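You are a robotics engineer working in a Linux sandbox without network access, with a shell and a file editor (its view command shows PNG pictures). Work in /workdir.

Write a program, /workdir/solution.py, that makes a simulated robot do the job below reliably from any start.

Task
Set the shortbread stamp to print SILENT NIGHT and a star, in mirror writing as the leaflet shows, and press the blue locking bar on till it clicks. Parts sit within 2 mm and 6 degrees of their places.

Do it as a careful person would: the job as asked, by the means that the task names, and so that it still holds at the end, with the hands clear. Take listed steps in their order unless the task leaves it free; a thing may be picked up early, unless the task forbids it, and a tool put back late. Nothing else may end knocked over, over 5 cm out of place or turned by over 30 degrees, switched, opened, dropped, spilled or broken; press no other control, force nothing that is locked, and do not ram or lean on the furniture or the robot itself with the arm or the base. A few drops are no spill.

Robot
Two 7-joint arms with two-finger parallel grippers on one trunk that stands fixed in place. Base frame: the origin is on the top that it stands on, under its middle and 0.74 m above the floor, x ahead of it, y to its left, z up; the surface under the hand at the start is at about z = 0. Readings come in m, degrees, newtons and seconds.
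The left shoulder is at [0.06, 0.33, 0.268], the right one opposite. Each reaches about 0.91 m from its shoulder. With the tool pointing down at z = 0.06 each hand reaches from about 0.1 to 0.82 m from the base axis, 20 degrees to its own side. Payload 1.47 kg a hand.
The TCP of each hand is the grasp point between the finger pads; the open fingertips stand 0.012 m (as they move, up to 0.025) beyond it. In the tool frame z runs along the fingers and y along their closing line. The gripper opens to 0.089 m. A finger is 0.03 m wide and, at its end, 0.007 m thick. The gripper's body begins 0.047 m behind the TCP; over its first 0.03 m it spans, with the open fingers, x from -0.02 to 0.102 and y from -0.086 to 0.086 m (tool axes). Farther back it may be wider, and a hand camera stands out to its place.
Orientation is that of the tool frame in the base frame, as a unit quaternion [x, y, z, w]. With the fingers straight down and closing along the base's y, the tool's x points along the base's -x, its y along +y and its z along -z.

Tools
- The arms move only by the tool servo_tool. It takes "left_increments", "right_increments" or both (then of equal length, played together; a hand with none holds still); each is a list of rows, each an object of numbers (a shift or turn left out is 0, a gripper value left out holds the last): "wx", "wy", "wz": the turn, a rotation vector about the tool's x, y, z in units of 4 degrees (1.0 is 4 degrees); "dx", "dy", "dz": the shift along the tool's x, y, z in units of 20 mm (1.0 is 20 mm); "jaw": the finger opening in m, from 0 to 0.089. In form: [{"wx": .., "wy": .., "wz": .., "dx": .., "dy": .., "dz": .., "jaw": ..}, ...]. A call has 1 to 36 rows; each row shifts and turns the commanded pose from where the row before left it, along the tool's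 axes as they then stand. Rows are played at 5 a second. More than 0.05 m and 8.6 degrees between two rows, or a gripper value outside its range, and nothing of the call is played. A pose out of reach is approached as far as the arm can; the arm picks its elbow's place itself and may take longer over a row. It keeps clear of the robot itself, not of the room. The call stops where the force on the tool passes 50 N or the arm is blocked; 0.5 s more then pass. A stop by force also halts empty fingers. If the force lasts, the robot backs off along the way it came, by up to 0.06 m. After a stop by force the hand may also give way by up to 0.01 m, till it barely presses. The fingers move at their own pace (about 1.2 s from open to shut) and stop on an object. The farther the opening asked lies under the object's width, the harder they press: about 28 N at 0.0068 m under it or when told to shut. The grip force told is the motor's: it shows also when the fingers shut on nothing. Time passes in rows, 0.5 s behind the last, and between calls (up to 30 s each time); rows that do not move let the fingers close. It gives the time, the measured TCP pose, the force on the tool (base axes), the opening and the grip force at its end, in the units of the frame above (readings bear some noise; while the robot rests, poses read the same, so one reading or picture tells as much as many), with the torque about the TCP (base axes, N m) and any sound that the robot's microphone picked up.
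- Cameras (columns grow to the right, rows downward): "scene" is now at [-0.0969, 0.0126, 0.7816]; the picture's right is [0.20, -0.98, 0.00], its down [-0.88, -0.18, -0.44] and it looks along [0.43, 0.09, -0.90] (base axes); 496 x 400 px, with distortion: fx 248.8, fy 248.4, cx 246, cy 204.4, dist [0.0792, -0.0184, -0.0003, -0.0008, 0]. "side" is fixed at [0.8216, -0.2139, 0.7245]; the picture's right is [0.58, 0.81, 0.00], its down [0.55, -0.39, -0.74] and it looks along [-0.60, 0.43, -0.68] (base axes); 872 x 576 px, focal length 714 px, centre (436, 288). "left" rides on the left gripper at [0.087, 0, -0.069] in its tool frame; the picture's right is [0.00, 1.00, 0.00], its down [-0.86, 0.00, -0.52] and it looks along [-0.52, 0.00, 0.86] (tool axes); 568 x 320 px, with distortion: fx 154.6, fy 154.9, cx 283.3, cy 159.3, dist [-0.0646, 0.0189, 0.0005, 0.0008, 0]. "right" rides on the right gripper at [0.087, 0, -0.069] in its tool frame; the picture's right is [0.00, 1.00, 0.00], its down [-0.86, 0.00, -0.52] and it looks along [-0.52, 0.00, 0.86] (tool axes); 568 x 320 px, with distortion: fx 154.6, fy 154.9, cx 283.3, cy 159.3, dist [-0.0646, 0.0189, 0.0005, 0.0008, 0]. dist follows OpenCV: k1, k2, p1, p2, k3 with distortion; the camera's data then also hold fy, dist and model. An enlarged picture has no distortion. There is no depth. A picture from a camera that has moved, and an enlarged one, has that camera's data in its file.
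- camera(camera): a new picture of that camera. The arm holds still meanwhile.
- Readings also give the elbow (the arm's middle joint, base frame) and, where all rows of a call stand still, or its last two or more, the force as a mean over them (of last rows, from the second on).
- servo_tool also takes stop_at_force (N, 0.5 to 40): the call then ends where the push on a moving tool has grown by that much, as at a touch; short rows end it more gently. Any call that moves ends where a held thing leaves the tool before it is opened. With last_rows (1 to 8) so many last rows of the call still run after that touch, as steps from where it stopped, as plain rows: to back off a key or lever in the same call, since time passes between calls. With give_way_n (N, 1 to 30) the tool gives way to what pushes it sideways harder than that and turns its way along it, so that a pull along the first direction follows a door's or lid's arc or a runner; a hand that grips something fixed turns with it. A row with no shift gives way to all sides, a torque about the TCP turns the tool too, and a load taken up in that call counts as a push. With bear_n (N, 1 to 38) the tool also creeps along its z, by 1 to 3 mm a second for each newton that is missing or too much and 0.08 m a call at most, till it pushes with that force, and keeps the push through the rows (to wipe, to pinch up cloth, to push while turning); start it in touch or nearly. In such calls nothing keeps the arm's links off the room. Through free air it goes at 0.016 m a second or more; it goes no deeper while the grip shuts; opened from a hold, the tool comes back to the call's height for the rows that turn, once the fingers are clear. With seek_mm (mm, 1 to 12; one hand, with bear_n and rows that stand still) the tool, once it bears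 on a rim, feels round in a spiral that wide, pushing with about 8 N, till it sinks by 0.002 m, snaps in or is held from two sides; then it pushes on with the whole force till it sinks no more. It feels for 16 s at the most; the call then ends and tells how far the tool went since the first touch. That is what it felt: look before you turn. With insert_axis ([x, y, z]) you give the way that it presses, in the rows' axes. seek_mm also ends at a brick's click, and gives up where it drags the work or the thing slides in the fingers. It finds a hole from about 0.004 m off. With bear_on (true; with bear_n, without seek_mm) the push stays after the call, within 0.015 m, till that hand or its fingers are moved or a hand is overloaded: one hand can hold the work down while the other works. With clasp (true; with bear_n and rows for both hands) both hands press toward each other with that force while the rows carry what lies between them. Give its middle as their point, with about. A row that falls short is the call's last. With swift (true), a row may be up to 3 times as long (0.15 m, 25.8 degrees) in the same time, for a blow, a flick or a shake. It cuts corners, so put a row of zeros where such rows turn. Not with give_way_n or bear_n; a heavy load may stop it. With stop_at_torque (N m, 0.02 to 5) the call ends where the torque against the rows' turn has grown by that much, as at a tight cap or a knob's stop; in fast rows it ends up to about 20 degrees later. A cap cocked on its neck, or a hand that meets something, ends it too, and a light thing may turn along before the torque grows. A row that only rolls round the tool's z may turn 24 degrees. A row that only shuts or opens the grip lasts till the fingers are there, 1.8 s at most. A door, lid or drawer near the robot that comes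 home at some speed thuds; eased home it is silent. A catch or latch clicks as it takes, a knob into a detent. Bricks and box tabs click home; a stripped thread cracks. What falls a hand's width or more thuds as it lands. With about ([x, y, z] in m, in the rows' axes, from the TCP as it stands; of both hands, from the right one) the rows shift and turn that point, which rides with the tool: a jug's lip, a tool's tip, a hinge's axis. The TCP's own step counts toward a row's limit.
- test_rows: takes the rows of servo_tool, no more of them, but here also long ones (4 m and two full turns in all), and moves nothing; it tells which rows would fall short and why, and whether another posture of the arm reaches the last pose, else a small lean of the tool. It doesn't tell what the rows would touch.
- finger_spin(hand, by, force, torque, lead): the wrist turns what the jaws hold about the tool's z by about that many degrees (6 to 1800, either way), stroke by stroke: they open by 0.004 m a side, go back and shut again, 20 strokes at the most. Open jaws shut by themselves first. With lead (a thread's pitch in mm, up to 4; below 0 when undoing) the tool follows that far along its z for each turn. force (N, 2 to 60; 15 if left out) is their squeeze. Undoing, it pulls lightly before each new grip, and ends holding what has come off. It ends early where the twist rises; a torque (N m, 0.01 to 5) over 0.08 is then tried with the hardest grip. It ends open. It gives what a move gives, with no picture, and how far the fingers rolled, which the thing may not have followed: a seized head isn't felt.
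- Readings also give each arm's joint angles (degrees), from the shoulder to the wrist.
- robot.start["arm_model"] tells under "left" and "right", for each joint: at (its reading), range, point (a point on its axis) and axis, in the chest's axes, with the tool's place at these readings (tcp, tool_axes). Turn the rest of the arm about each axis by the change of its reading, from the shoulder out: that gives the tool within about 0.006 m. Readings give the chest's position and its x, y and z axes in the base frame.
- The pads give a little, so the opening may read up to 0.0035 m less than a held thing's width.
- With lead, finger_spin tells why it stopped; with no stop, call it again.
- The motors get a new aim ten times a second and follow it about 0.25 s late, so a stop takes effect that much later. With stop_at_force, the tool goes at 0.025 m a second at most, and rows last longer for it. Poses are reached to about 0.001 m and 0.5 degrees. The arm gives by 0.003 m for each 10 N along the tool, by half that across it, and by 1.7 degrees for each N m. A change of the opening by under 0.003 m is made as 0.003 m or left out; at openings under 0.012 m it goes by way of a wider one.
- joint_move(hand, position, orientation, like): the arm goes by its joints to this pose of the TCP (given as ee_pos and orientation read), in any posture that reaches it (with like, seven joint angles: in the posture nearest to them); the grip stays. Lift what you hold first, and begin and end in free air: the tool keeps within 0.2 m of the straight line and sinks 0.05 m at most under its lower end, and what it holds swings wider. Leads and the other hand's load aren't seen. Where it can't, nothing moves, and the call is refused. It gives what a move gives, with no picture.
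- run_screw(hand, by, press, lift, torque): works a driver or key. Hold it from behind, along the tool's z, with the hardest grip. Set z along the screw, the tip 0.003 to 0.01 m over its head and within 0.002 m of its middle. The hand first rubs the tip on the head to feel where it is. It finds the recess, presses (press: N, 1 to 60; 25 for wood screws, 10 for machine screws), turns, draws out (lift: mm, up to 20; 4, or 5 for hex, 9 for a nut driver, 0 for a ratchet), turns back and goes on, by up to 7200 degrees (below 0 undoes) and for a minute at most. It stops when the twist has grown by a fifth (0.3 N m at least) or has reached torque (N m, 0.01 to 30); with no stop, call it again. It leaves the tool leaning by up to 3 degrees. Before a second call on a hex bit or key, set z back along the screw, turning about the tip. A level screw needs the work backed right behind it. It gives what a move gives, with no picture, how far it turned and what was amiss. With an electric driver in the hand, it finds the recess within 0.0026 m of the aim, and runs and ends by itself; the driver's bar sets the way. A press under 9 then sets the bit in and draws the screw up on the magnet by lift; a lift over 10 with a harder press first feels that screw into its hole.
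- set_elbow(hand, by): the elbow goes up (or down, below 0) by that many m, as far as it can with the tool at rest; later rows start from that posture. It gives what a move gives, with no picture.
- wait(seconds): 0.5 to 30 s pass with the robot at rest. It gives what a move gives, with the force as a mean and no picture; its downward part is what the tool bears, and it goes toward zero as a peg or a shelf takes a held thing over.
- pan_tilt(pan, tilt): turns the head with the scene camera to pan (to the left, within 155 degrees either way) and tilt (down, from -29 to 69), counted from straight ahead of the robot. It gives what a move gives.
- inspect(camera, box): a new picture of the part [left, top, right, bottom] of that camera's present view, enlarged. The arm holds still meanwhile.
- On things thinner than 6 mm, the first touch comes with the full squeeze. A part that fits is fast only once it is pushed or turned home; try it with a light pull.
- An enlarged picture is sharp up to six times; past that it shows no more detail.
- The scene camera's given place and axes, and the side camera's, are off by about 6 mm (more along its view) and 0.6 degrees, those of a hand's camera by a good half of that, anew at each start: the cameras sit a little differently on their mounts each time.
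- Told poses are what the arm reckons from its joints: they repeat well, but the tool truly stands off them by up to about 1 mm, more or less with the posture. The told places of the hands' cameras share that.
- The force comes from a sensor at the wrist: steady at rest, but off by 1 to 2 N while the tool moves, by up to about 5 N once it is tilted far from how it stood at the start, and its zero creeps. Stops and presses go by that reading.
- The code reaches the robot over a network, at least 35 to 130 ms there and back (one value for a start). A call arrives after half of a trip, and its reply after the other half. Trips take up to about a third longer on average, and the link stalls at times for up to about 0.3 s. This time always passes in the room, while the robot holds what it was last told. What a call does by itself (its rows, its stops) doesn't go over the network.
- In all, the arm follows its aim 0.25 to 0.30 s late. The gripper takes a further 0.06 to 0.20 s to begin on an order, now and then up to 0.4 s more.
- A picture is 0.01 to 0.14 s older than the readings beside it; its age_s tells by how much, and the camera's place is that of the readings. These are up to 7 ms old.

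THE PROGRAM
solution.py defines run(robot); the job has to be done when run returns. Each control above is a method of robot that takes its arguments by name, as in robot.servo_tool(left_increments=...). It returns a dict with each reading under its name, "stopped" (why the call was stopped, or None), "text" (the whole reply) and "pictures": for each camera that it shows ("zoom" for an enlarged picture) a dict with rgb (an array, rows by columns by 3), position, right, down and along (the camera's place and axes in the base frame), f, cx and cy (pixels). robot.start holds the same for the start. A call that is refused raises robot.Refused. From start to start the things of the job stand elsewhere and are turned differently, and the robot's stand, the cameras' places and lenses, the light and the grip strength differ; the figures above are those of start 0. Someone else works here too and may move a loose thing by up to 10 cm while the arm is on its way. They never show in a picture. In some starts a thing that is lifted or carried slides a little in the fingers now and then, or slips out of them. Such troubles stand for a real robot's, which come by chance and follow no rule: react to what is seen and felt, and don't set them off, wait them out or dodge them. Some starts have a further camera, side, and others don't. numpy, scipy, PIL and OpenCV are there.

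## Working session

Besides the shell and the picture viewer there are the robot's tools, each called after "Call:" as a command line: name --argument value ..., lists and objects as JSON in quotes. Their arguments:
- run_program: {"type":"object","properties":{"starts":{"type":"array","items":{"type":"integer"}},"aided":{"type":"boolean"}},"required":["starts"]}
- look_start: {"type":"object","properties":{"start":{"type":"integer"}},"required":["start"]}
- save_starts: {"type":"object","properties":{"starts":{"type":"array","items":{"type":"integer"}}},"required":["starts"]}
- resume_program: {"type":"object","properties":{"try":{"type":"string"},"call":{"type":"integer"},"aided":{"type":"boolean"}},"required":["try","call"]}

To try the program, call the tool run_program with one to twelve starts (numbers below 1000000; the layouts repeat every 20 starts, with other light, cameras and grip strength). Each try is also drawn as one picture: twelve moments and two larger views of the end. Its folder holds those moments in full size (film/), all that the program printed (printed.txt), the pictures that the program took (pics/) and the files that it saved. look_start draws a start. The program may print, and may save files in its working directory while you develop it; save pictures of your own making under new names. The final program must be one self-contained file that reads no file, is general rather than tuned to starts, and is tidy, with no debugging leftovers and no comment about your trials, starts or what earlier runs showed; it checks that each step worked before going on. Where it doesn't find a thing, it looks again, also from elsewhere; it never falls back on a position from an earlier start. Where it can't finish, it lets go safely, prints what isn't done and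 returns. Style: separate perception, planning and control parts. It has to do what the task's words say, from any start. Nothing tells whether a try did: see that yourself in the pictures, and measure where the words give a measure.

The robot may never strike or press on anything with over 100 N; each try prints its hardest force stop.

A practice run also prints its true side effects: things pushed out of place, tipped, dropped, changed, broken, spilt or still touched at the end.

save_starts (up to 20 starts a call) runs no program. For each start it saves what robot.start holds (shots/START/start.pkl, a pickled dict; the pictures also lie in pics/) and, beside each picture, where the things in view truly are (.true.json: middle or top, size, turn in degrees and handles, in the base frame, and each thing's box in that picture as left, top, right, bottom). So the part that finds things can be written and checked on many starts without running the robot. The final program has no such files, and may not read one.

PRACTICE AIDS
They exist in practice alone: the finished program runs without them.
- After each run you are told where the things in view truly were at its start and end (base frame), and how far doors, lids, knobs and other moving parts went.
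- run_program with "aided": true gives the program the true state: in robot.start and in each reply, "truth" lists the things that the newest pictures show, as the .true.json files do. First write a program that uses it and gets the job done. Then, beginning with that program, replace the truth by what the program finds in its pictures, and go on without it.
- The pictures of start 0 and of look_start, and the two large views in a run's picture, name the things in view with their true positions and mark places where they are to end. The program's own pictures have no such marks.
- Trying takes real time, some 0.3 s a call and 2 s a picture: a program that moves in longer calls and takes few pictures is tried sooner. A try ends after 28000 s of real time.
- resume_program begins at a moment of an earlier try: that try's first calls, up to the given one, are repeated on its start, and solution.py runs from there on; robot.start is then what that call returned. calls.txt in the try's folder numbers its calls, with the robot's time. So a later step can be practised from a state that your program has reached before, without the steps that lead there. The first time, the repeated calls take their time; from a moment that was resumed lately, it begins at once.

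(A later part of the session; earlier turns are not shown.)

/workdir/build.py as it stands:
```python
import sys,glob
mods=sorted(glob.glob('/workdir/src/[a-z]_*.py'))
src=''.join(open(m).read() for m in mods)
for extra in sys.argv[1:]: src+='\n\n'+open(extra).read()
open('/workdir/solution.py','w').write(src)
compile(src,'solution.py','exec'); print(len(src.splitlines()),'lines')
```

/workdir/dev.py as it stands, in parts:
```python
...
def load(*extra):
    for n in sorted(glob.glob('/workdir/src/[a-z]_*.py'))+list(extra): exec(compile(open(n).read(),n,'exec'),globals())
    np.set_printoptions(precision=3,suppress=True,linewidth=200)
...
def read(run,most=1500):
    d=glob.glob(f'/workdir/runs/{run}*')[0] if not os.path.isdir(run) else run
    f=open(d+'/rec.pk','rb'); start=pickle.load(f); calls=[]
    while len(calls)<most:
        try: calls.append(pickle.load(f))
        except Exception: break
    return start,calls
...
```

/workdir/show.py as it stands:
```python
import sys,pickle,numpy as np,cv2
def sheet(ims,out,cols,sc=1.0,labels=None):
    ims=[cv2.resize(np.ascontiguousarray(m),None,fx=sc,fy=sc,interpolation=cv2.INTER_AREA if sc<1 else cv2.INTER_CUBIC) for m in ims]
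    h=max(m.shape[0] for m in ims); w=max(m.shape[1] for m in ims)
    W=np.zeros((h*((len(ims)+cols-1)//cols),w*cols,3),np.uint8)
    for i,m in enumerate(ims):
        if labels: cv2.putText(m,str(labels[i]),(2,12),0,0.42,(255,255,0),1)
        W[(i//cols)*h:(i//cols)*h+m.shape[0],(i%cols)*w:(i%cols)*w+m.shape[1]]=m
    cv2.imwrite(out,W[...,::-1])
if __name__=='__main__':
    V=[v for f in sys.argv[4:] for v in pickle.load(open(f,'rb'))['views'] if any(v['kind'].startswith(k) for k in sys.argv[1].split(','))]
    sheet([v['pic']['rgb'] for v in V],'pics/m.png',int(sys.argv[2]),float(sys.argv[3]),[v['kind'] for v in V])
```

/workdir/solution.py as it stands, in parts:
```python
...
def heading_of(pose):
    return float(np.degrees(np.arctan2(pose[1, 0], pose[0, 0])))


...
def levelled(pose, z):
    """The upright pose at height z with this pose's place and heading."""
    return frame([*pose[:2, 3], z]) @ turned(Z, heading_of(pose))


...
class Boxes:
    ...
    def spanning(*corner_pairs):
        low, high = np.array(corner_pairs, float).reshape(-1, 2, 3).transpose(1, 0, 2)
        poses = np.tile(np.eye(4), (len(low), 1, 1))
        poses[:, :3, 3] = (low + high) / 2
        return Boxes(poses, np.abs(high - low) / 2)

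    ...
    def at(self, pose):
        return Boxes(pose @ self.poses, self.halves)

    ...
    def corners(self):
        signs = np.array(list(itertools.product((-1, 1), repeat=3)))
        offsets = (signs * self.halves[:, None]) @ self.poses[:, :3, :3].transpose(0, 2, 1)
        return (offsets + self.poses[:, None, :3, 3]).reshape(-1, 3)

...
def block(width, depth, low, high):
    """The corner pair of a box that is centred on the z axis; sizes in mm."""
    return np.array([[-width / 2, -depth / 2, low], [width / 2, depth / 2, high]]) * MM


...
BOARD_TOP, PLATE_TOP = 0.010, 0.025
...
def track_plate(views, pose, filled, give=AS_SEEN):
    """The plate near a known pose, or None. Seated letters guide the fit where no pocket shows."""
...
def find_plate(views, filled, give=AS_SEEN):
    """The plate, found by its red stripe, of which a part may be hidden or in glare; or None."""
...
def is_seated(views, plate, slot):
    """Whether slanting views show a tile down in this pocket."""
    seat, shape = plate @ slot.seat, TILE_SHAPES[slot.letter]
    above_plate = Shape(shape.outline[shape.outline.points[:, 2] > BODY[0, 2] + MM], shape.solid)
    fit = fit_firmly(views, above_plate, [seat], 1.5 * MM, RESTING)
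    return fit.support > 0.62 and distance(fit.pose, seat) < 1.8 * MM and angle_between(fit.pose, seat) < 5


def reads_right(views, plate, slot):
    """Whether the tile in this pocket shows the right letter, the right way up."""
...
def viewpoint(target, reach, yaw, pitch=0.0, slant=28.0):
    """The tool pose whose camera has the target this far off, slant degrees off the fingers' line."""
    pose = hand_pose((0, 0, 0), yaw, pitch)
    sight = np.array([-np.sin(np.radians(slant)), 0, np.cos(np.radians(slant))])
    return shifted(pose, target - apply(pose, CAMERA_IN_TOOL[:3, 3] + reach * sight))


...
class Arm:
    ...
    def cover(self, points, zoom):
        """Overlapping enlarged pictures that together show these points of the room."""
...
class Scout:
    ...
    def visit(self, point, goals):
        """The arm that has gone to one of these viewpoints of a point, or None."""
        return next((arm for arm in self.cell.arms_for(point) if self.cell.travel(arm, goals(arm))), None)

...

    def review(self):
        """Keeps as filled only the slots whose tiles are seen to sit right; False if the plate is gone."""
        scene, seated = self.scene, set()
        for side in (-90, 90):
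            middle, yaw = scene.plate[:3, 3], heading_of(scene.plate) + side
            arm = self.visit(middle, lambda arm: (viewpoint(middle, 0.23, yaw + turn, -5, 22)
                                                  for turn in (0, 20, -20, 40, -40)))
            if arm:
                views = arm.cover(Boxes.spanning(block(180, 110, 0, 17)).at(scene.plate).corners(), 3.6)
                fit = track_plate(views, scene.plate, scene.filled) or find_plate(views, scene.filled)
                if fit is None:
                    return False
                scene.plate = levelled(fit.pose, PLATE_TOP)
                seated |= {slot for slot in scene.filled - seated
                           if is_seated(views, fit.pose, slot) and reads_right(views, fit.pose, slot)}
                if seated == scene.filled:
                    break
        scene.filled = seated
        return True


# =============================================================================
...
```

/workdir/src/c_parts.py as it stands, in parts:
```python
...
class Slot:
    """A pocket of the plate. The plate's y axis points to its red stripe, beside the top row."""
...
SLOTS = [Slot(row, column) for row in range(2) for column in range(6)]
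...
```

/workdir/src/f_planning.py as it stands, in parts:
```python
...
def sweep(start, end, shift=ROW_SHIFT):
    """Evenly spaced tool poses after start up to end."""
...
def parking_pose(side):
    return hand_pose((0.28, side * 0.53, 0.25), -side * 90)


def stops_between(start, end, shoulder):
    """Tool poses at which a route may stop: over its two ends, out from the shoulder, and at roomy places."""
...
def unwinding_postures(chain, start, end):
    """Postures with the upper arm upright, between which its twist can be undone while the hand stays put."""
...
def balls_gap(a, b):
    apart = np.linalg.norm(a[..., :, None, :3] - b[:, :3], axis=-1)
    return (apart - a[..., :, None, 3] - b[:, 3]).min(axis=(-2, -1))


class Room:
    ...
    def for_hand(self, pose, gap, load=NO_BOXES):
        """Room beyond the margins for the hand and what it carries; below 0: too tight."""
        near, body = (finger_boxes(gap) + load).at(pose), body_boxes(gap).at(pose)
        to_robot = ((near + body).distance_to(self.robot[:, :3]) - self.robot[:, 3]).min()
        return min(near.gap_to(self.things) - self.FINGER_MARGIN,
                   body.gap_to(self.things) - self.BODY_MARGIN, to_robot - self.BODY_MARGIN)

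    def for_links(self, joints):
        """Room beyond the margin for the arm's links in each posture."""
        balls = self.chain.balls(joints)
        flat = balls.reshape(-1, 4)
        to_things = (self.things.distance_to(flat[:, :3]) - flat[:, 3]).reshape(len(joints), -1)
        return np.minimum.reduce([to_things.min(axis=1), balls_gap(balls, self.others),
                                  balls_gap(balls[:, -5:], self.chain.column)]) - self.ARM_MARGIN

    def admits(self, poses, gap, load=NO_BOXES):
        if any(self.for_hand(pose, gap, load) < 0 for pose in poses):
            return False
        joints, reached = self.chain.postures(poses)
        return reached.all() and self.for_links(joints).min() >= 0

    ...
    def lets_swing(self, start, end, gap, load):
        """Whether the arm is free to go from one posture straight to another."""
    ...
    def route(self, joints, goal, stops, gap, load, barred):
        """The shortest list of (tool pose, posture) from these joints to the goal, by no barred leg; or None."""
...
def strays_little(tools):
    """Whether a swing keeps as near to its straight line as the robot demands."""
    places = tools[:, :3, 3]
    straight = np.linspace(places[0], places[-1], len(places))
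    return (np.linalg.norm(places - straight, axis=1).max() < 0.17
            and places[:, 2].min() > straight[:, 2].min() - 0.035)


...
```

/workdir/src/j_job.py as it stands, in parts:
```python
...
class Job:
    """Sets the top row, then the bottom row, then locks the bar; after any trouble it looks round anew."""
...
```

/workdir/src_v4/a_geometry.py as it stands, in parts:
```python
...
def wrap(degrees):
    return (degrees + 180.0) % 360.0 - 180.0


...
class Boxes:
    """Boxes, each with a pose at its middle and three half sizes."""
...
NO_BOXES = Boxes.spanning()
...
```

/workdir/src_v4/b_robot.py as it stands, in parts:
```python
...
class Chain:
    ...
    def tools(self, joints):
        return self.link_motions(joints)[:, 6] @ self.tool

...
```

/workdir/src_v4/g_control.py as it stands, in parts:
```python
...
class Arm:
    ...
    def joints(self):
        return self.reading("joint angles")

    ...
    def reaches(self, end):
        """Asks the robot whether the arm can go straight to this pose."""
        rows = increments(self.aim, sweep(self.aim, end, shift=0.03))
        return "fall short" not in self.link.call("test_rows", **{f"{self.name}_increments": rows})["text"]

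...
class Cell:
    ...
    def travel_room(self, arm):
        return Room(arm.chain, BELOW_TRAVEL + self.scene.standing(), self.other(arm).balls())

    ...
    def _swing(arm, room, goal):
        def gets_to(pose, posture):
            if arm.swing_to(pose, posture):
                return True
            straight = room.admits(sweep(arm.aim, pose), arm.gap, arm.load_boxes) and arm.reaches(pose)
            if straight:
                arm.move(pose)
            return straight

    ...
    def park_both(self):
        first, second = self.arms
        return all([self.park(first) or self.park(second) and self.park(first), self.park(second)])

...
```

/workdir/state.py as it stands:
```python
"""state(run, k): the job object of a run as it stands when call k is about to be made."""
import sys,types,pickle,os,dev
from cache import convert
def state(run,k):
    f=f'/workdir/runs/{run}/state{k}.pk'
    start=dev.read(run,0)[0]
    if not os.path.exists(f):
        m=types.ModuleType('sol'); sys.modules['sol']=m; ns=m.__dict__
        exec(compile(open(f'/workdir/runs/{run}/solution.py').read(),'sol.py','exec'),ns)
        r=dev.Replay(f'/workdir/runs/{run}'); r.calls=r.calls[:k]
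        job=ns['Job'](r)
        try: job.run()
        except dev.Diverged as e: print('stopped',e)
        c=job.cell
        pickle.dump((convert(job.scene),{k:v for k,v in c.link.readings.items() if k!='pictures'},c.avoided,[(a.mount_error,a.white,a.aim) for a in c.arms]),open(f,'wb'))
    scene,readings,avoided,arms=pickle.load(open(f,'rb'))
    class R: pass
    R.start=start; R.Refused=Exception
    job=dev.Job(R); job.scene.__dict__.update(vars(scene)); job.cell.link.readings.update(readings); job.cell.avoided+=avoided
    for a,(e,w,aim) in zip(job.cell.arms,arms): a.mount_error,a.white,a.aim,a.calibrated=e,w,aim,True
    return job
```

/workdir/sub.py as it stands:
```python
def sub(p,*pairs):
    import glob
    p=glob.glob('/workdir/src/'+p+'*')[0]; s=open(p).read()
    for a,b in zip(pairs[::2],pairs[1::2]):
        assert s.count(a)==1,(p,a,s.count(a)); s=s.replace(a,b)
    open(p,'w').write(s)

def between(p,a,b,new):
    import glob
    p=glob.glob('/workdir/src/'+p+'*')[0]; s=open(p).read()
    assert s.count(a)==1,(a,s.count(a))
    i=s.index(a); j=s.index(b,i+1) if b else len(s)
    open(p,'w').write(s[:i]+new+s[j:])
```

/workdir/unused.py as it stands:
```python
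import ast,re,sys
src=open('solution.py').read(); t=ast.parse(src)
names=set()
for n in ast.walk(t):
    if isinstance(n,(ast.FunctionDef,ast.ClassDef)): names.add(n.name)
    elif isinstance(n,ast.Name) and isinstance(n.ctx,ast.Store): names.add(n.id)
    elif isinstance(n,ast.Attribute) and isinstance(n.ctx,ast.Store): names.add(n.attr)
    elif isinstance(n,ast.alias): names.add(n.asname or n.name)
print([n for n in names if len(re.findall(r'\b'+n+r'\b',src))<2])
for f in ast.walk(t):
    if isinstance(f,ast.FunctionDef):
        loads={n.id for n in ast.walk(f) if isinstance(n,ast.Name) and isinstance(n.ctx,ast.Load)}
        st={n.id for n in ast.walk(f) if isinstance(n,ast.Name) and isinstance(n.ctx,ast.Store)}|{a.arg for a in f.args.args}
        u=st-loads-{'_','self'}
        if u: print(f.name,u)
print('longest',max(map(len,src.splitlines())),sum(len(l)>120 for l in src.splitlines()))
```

```bash
cd /workdir; cat t_esc.py; cat t_park.py; cat > t_336.py <<'E'
import dev; dev.load(); from dev import *
import state
job=state.state('027_start336',648); c=job.cell; arm=c.arms[0]
print(arm.joints, arm.chain.limits.T, arm.chain.axes)
room=c.travel_room(arm); print(room.for_links(arm.joints[None]), room.for_hand(arm.pose,arm.gap))
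E
timeout 580 python3 t_336.py
```

```text
import dev; dev.load(); from dev import *
from t_park import cell_of
def cell_run(run):
    class R: Refused=Exception
    R.start=read(run,0)[0]
    return Cell(R)
if __name__=='__main__':
  for c in (cell_of(21),cell_run('020_start25')):
    a=c.arms[0]; room=c.travel_room(a)
    print(a.joints,a.pose[:3,3])
    goal=parking_pose(a.side); g=a.chain.postures([goal])[0][0]
    r=room.route(a.joints,goal,list(stops_between(a.aim,goal,a.chain.shoulder)),a.gap,NO_BOXES,[])
    print(r and [(np.round(p[:3,3],3),np.round(j)) for p,j in r])
    for p in unwinding_postures(a.chain,a.joints,g)[::2]:
        js=np.linspace(a.joints,p,12); T=a.chain.tools(js)
        print(np.round(p),np.round(T[-1][:3,3],3),room.lets_swing(a.joints,p,a.gap,NO_BOXES),'links',np.round(room.for_links(js).min()*1e3),'hand',np.round([room.for_hand(t,a.gap)*1e3 for t in T]),strays_little(T),np.round(T[:,2,3]*1e3))
import dev; dev.load(); from dev import *
def cell_of(s):
    class R: Refused=Exception
    R.start=pickle.load(open(f'shots/{s}/start.pkl','rb'))
    return Cell(R)
if __name__=='__main__':
  for s in sorted(int(d) for d in os.listdir("shots") if int(d)>=20):
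    c=cell_of(s); out=[]
    for arm in c.arms:
        room=Room(arm.chain,BELOW_TRAVEL+c.scene.standing(),c.other(arm).balls())
        goal=parking_pose(arm.side)
        r=room.route(arm.joints,goal,list(stops_between(arm.aim,goal,arm.chain.shoulder)),arm.gap,NO_BOXES,[])
        out.append('%s %s j3 %4.0f links %5.0f hand %4.0f %s'%(arm.name[0],np.round(arm.pose[:3,3]*1e3),arm.joints[2],room.for_links(arm.joints[None])[0]*1e3,room.for_hand(arm.pose,arm.gap)*1e3,None if r is None else len(r)))
    print(s,' | '.join(out))
Trouble: DROP.
Trouble: DROP.
Trouble: DROP.
Trouble: DROP.
Trouble: DROP.
Trouble: a tile is not where it was.
Trouble: a tile is not where it was put down.
Trouble: the right arm found no place to look from.
Trouble: the right arm found no place to look from.
Trouble: the right arm found no place to look from.
Trouble: the right arm found no place to look from.
Trouble: the right arm found no place to look from.
Trouble: the right arm found no place to look from.
Not done: the bar is not locked. Tiles that are not set: T N E L I S * T H G I N.
[  36.    52.5   42.6   77.1  146.2  -70.7 -158.3] [[-175. -116. -175.   -3. -175.  -95. -175.]
 [ 175.  118.  175.  181.  175.  178.  175.]] [[ 0.     0.     1.   ]
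 [-0.988  0.155  0.   ]
 [-0.075 -0.477  0.875]
 [-0.549  0.753  0.364]
 [ 0.738  0.64  -0.211]
 [-0.655  0.755 -0.001]
 [-0.    -0.001 -1.   ]]
[0.103] 0.014772587390199517
```

```bash
cd /workdir; python3 - <<'E'
from sub import *
between('f_','def unwinding_postures(','def balls_gap(','''def unwinding_postures(chain, start, end):
    """Postures between which a twist can be undone while the hand stays put: upper arm upright, or wrist straight."""
    coupling, postures = np.sign(chain.axes[0] @ chain.axes[2]), []
    for azimuth in np.linspace(start[0] + coupling * start[2], end[0], 3):
        if abs(start[2]) > 30:
            postures += [[azimuth - coupling * twist, 0, twist, 108, 0, 72, roll]
                         for twist, roll in ((start[2], start[6]), (0, end[6]))]
        if abs(start[4]) > 75:
            postures += [[azimuth, -25, 0, bend, twist, 0, wrap(start[6] + start[4] - twist)]
                         for bend in (140, 160) for twist in (start[4], 0)]
    return np.clip(np.reshape(postures, (-1, 7)), chain.limits[:, 0] + 4, chain.limits[:, 1] - 4)


''')
E
cat > t_336.py <<'E'
import dev; dev.load(); from dev import *
import state
job=state.state('027_start336',648); c=job.cell; a=c.arms[0]
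room=c.travel_room(a)
goal=parking_pose(a.side); g=a.chain.postures([goal])[0][0]
r=room.route(a.joints,goal,list(stops_between(a.aim,goal,a.chain.shoulder)),a.gap,NO_BOXES,[])
print(r and [(np.round(p[:3,3],3),np.round(j)) for p,j in r])
for p in unwinding_postures(a.chain,a.joints,g):
    js=np.linspace(a.joints,p,12); T=a.chain.tools(js)
    print(np.round(p),np.round(T[-1][:3,3],3),np.round(T[-1][:3,0],2),room.lets_swing(a.joints,p,a.gap,NO_BOXES),'links',np.round(room.for_links(js).min()*1e3),'hand',np.round([room.for_hand(t,a.gap)*1e3 for t in T]),strays_little(T),np.round(T[:,2,3]*1e3))
E
timeout 580 python3 t_336.py
```

```text
[(array([ 0.514, -0.225,  0.32 ]), array([  18.,  -25.,    0.,  140.,  146.,    0., -158.])), (array([ 0.28, -0.53,  0.25]), array([-42., -35.,   0., 145.,  -0.,  71.,  48.]))]
[  36.    0.   43.  108.    0.   72. -158.] [0.154 0.139 0.282] [-0.55 -0.84 -0.  ] False links 40.0 hand [ 15.  28.  44.  44.  44.  44.  21.  -7.  -9. -46. -27.  25.] False [ 87. 104. 149. 214. 284. 343. 379. 387. 370. 337. 302. 282.]
[ 79.   0.   0. 108.   0.  72.  48.] [0.154 0.139 0.282] [ 0.86  0.51 -0.  ] False links 25.0 hand [ 15.  19.  44.  44.  44.  23.   7. -12. -48. -73. -37.  22.] False [ 87.  95. 134. 191. 251. 300. 330. 337. 326. 306. 288. 282.]
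[  79.  -25.    0.  140.  146.    0. -158.] [0.193 0.116 0.32 ] [-0.12  0.45  0.89] True links 31.0 hand [15. 29. 44. 44. 44. 44. 44. 44. 44. 44. 44. 44.] True [ 87. 101. 118. 137. 158. 181. 205. 230. 254. 278. 300. 320.]
[ 79. -25.   0. 140.   0.   0. -12.] [0.163 0.182 0.446] [-0.12  0.45  0.89] False links 27.0 hand [15. 34. 44. 44. 44. 44. 44. 44. 44. 44. 43. 35.] False [ 87. 110. 157. 219. 287. 352. 407. 446. 468. 474. 465. 446.]
[  79.  -25.    0.  160.  146.    0. -158.] [0.171 0.005 0.149] [-0.07  0.72  0.69] True links 25.0 hand [15. 22. 28. 35. 42. 44. 44. 44. 44. 44. 44. 44.] True [ 87.  94. 102. 110. 119. 128. 137. 144. 149. 152. 152. 149.]
[ 79. -25.   0. 160.   0.   0. -12.] [0.149 0.11  0.248] [-0.07  0.72  0.69] False links 21.0 hand [15. 26. 44. 44. 44. 44. 44. 44. 44. 44. 44. 44.] False [ 87. 103. 138. 185. 235. 279. 311. 327. 327. 311. 284. 248.]
[ -24.    0.   43.  108.    0.   72. -158.] [ 0.514 -0.181  0.282] [-1.    0.06 -0.  ] False links 26.0 hand [ 15.  28.   2. -41. -21. -38. -29.  -6.   9.  27.  36.  44.] False [ 87. 104. 149. 214. 284. 343. 379. 387. 370. 337. 302. 282.]
[ 18.   0.   0. 108.   0.  72.  48.] [ 0.514 -0.181  0.282] [ 0.87 -0.49 -0.  ] False links 26.0 hand [ 15.  19.   4. -35. -42. -16. -26. -32. -34. -26. -11.  20.] False [ 87.  95. 134. 191. 251. 300. 330. 337. 326. 306. 288. 282.]
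[  18.  -25.    0.  140.  146.    0. -158.] [ 0.514 -0.225  0.32 ] [0.33 0.33 0.89] True links 88.0 hand [15. 29. 44. 44. 44. 44. 44. 41. 41. 44. 44. 44.] True [ 87. 101. 118. 137. 158. 181. 205. 230. 254. 278. 300. 320.]
[ 18. -25.   0. 140.   0.   0. -12.] [ 0.556 -0.167  0.446] [0.33 0.33 0.89] False links 39.0 hand [ 15.  34.  32.  -0.  -3.  -4. -13. -11.  -0.  -2.   3.  19.] False [ 87. 110. 157. 219. 287. 352. 407. 446. 468. 474. 465. 446.]
[  18.  -25.    0.  160.  146.    0. -158.] [ 0.406 -0.261  0.149] [0.59 0.41 0.69] True links 67.0 hand [15. 22. 28. 35. 42. 44. 44. 44. 44. 44. 44. 44.] True [ 87.  94. 102. 110. 119. 128. 137. 144. 149. 152. 152. 149.]
[ 18. -25.   0. 160.   0.   0. -12.] [ 0.486 -0.19   0.248] [0.59 0.41 0.69] False links 103.0 hand [ 15.  26.  37.   3. -13.  -7.   3.  17.  27.  25.  40.  44.] False [ 87. 103. 138. 185. 235. 279. 311. 327. 327. 311. 284. 248.]
[ -85.    0.   43.  108.    0.   72. -158.] [ 0.414 -0.651  0.282] [-0.44  0.9  -0.  ] False links -67.0 hand [  15.   28.  -69.  -79. -144. -177. -179. -156. -111.  -39.   44.   44.] False [ 87. 104. 149. 214. 284. 343. 379. 387. 370. 337. 302. 282.]
[-42.   0.   0. 108.   0.  72.  48.] [ 0.414 -0.651  0.282] [-0. -1. -0.] False links -74.0 hand [  15.   19.  -66.  -63. -132. -169. -175. -156. -121.  -55.   41.   44.] False [ 87.  95. 134. 191. 251. 300. 330. 337. 326. 306. 288. 282.]
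[ -42.  -25.    0.  140.  146.    0. -158.] [ 0.375 -0.673  0.32 ] [ 0.45 -0.12  0.89] False links 66.0 hand [ 15.  29.  44.   9. -20. -17.  25.  44.  44.  44.  44.  44.] False [ 87. 101. 118. 137. 158. 181. 205. 230. 254. 278. 300. 320.]
[-42. -25.   0. 140.   0.   0. -12.] [ 0.447 -0.681  0.446] [ 0.45 -0.12  0.89] False links 25.0 hand [ 15.  34. -26. -72. -62. -88. -88. -68. -31.  -2.   3.  25.] False [ 87. 110. 157. 219. 287. 352. 407. 446. 468. 474. 465. 446.]
[ -42.  -25.    0.  160.  146.    0. -158.] [ 0.291 -0.597  0.149] [ 0.65 -0.31  0.69] False links 67.0 hand [15. 22. 28. 20. -1. -6. 42. 44. 44. 44. 44. 44.] False [ 87.  94. 102. 110. 119. 128. 137. 144. 149. 152. 152. 149.]
[-42. -25.   0. 160.   0.   0. -12.] [ 0.392 -0.632  0.248] [ 0.65 -0.31  0.69] False links 30.0 hand [ 15.  26. -20. -68. -47. -54. -53. -29.  13.  44.  44.  44.] False [ 87. 103. 138. 185. 235. 279. 311. 327. 327. 311. 284. 248.]
```

```bash
cd /workdir; python3 - <<'E'
from sub import *
sub('f_','"""Postures between which a twist can be undone while the hand stays put: upper arm upright, or wrist straight."""',
'"""Postures between which a twist can be undone with little swing: the upper arm upright, or the wrist straight."""')
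sub('g_','''            straight = room.admits(sweep(arm.aim, pose), arm.gap, arm.load_boxes) and arm.reaches(pose)
''','''            if posture[5] * arm.joints[5] < 0:
                return False  # A straight move that bends the wrist the other way would flip it over.
            straight = room.admits(sweep(arm.aim, pose), arm.gap, arm.load_boxes) and arm.reaches(pose)
''')
E
cat > t_336.py <<'E'
import dev; dev.load(); from dev import *
import state
job=state.state('027_start336',648); s=job.scene
st=read('027_start336',0)[0]
keep={k:v for k,v in st.items() if k in('arm_model','chest axes','chest position')}
keep['pictures']={h:{k:(np.zeros((320,568,3),'u1') if k=='rgb' else v) for k,v in st['pictures'][h].items()} for h in('left','right')}
def plain(b): return dict(vars(b))
import base64,zlib
blob=dict(keep=keep,plate=s.plate,bar=s.bar,board=plain(s.board),leaflet=plain(s.leaflet),arms=[(a.mount_error,a.white) for a in job.cell.arms],
  filled=[(0,k) for k in range(6)]+[(1,0),(1,2),(1,3)])
open('res336.py','w').write('''
import pickle,base64,zlib
_B=pickle.loads(zlib.decompress(base64.b64decode(%r)))
def run(robot):
    class P:
        Refused=robot.Refused
        start={**robot.start,**_B['keep']}
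        def __getattr__(s,n): return getattr(robot,n)
    job=Job(P()); s=job.scene
    s.plate,s.bar=_B['plate'],_B['bar']; s.board=Boxes(**_B['board']); s.leaflet=Boxes(**_B['leaflet']); s.filled={Slot(*k) for k in _B['filled']}
    for a,(e,w) in zip(job.cell.arms,_B['arms']): a.mount_error,a.white,a.calibrated=e,w,True
    print([a.joints for a in job.cell.arms]); print(job.cell.park_both(),[a.joints for a in job.cell.arms])
    job.run()
'''%base64.b64encode(zlib.compress(pickle.dumps(blob))).decode())
print([sl.letter for sl in SLOTS])
E
python3 t_336.py; python3 build.py res336.py; python3 -c "import solution"; tail -3 runs/027_start336/calls.txt
```

```text
['T', 'N', 'E', 'L', 'I', 'S', '*', 'T', 'H', 'G', 'I', 'N']
2321 lines
644 1087.9 s servo_tool
645 1088.9 s servo_tool
646 1090.6 s servo_tool
```

Call:
resume_program --try "027_start336" --call 646

```text
start 336: the program ran to its end; ended at 1285 s after 131 calls; force stops 0; side effects: none; picture: runs/028_start336/film.png
truly, at the start (base frame, m): stamp plate middle [0.221, -0.061, 0.024], turned 176.0 degrees; letter s tile middle [0.202, -0.368, 0.021], turned 37.0 degrees; letter i tile middle [0.292, 0.295, 0.021], turned 79.0 degrees; letter l tile middle [0.243, 0.236, 0.021], turned 109.0 degrees; letter e tile middle [0.436, 0.079, 0.021], turned -67.0 degrees; letter n tile middle [0.279, -0.379, 0.021], turned -31.0 degrees; letter t tile middle [0.421, 0.132, 0.021], turned -48.0 degrees; letter n tile middle [0.173, -0.273, 0.021], turned 107.0 degrees; letter i tile middle [0.322, 0.225, 0.021], turned 45.0 degrees; letter g tile middle [0.414, -0.169, 0.021], turned -81.0 degrees; letter h tile middle [0.233, 0.319, 0.015], turned -93.0 degrees; letter t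 tile middle [0.132, 0.127, 0.01], turned -14.0 degrees; star tile middle [0.278, -0.233, 0.021], turned -70.0 degrees; locking bar middle [0.4, -0.042, 0.025], turned -89.0 degrees; letter j tile middle [0.335, -0.183, 0.021], turned -175.0 degrees; letter o tile middle [0.273, -0.183, 0.021], turned -172.0 degrees
truly, at the end (base frame, m): stamp plate middle [0.22, -0.061, 0.024], turned 176.0 degrees; letter s tile middle [0.148, -0.092, 0.031], turned 176.0 degrees; letter i tile middle [0.176, -0.093, 0.031], turned -4.0 degrees; letter l tile middle [0.204, -0.096, 0.031], turned 176.0 degrees; letter e tile middle [0.232, -0.098, 0.031], turned 176.0 degrees; letter n tile middle [0.153, -0.02, 0.031], turned -4.0 degrees; letter t tile middle [0.288, -0.102, 0.031], turned 176.0 degrees; letter n tile middle [0.259, -0.1, 0.031], turned 176.0 degrees; letter i tile middle [0.181, -0.022, 0.031], turned -4.0 degrees; letter g tile middle [0.209, -0.023, 0.031], turned 176.0 degrees; letter h tile middle [0.237, -0.026, 0.031], turned 176.0 degrees; letter t tile middle [0.265, -0.027, 0.031], turned 176.0 degrees; star tile middle [0.292, -0.03, 0.031], turned -4.0 degrees; locking bar middle [0.22, -0.061, 0.033], turned -4.0 degrees; letter y tile middle [0.274, -0.299, 0.021], turned -10.0 degrees; letter o tile middle [0.273, -0.183, 0.021], turned -172.0 degrees
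[array([  36.1,   52.5,   42.2,   76.8,  146.9,  -70.8, -158.9]), array([-4.170e+01, -3.560e+01, -6.000e-01,  1.449e+02, -1.000e-01,
        7.060e+01,  4.770e+01])]
True [array([-41.8, -35.5,  -0.4, 144.7,  -0.2,  70.8,  47.7]), array([-4.170e+01, -3.560e+01, -6.000e-01,  1.449e+02, -1.000e-01,
        7.060e+01,  4.770e+01])]
The stamp is set and its bar has clicked home.
```

```bash
cd /workdir; python3 - <<'E'
from sub import *
between('h_','    def review(self):',None,'''    def review(self):
        """Keeps as filled only the slots whose tiles are seen to sit right; False if the plate isn't seen."""
        scene, seated, fit = self.scene, set(), None
        for side in (-90, 90):
            middle, yaw = scene.plate[:3, 3], heading_of(scene.plate) + side
            arm = self.visit(middle, lambda arm: (viewpoint(middle, 0.23, yaw + turn, -5, 22)
                                                  for turn in (0, 20, -20, 40, -40)))
            if arm:
                views = arm.cover(Boxes.spanning(block(180, 110, 0, 17)).at(scene.plate).corners(), 3.6)
                fit = track_plate(views, scene.plate, scene.filled) or find_plate(views, scene.filled)
                if fit is None:
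                    break
                scene.plate = levelled(fit.pose, PLATE_TOP)
                seated |= {slot for slot in scene.filled - seated
                           if is_seated(views, fit.pose, slot) and reads_right(views, fit.pose, slot)}
                if seated == scene.filled:
                    break
        if fit:
            scene.filled = seated
        return fit is not None
''')
E
python3 build.py; python3 unused.py; awk 'length>120' solution.py; cat build.py; sed -n 1,40p solution.py; cp -r src src_v5
```

```text
2307 lines
['__getitem__']
longest 120 0
import sys,glob
mods=sorted(glob.glob('/workdir/src/[a-z]_*.py'))
src=''.join(open(m).read() for m in mods)
for extra in sys.argv[1:]: src+='\n\n'+open(extra).read()
open('/workdir/solution.py','w').write(src)
compile(src,'solution.py','exec'); print(len(src.splitlines()),'lines')
import copy
import functools
import heapq
import itertools
import re
from dataclasses import dataclass, field, replace

import cv2
import numpy as np
from scipy import sparse
from scipy.optimize import least_squares
from scipy.spatial.transform import Rotation

# =============================================================================
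# Geometry
# =============================================================================

MM = 0.001
X, Y, Z = np.eye(3)


def frame(pos=(0, 0, 0), rotvec_deg=(0, 0, 0)):
    """A pose as a 4 x 4 matrix."""
    pose = np.eye(4)
    pose[:3, :3] = Rotation.from_rotvec(np.asarray(rotvec_deg, float), degrees=True).as_matrix()
    pose[:3, 3] = pos
    return pose


def turned(axis, degrees):
    return frame(rotvec_deg=axis * degrees)


def from_axes(x, y, z, pos):
    pose = np.eye(4)
    pose[:3] = np.column_stack([x, y, z, pos])
    return pose


def inverse(pose):
```

```bash
cd /workdir; python3 - <<'E'
from sub import *
p='/workdir/src/a_geometry.py'; s=open(p).read()
s='''"""Sets the shortbread stamp to print SILENT NIGHT and a star, and presses its locking bar home.

Perception fits models of the parts to enlarged pictures from the hand cameras. Planning picks the
grips and the routes that keep clear of all that was seen. Control moves the arms and checks each step.
"""
'''+s
open(p,'w').write(s)
E
python3 build.py; python3 unused.py; sed -n 1,20p solution.py; rm -rf src_v5; cp -r src src_v5; cp solution.py final_v5.py
```

```text
2312 lines
['__getitem__']
longest 120 0
"""Sets the shortbread stamp to print SILENT NIGHT and a star, and presses its locking bar home.

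Perception fits models of the parts to enlarged pictures from the hand cameras. Planning picks the
grips and the routes that keep clear of all that was seen. Control moves the arms and checks each step.
"""
import copy
import functools
import heapq
import itertools
import re
from dataclasses import dataclass, field, replace

import cv2
import numpy as np
from scipy import sparse
from scipy.optimize import least_squares
from scipy.spatial.transform import Rotation

# =============================================================================
# Geometry
```

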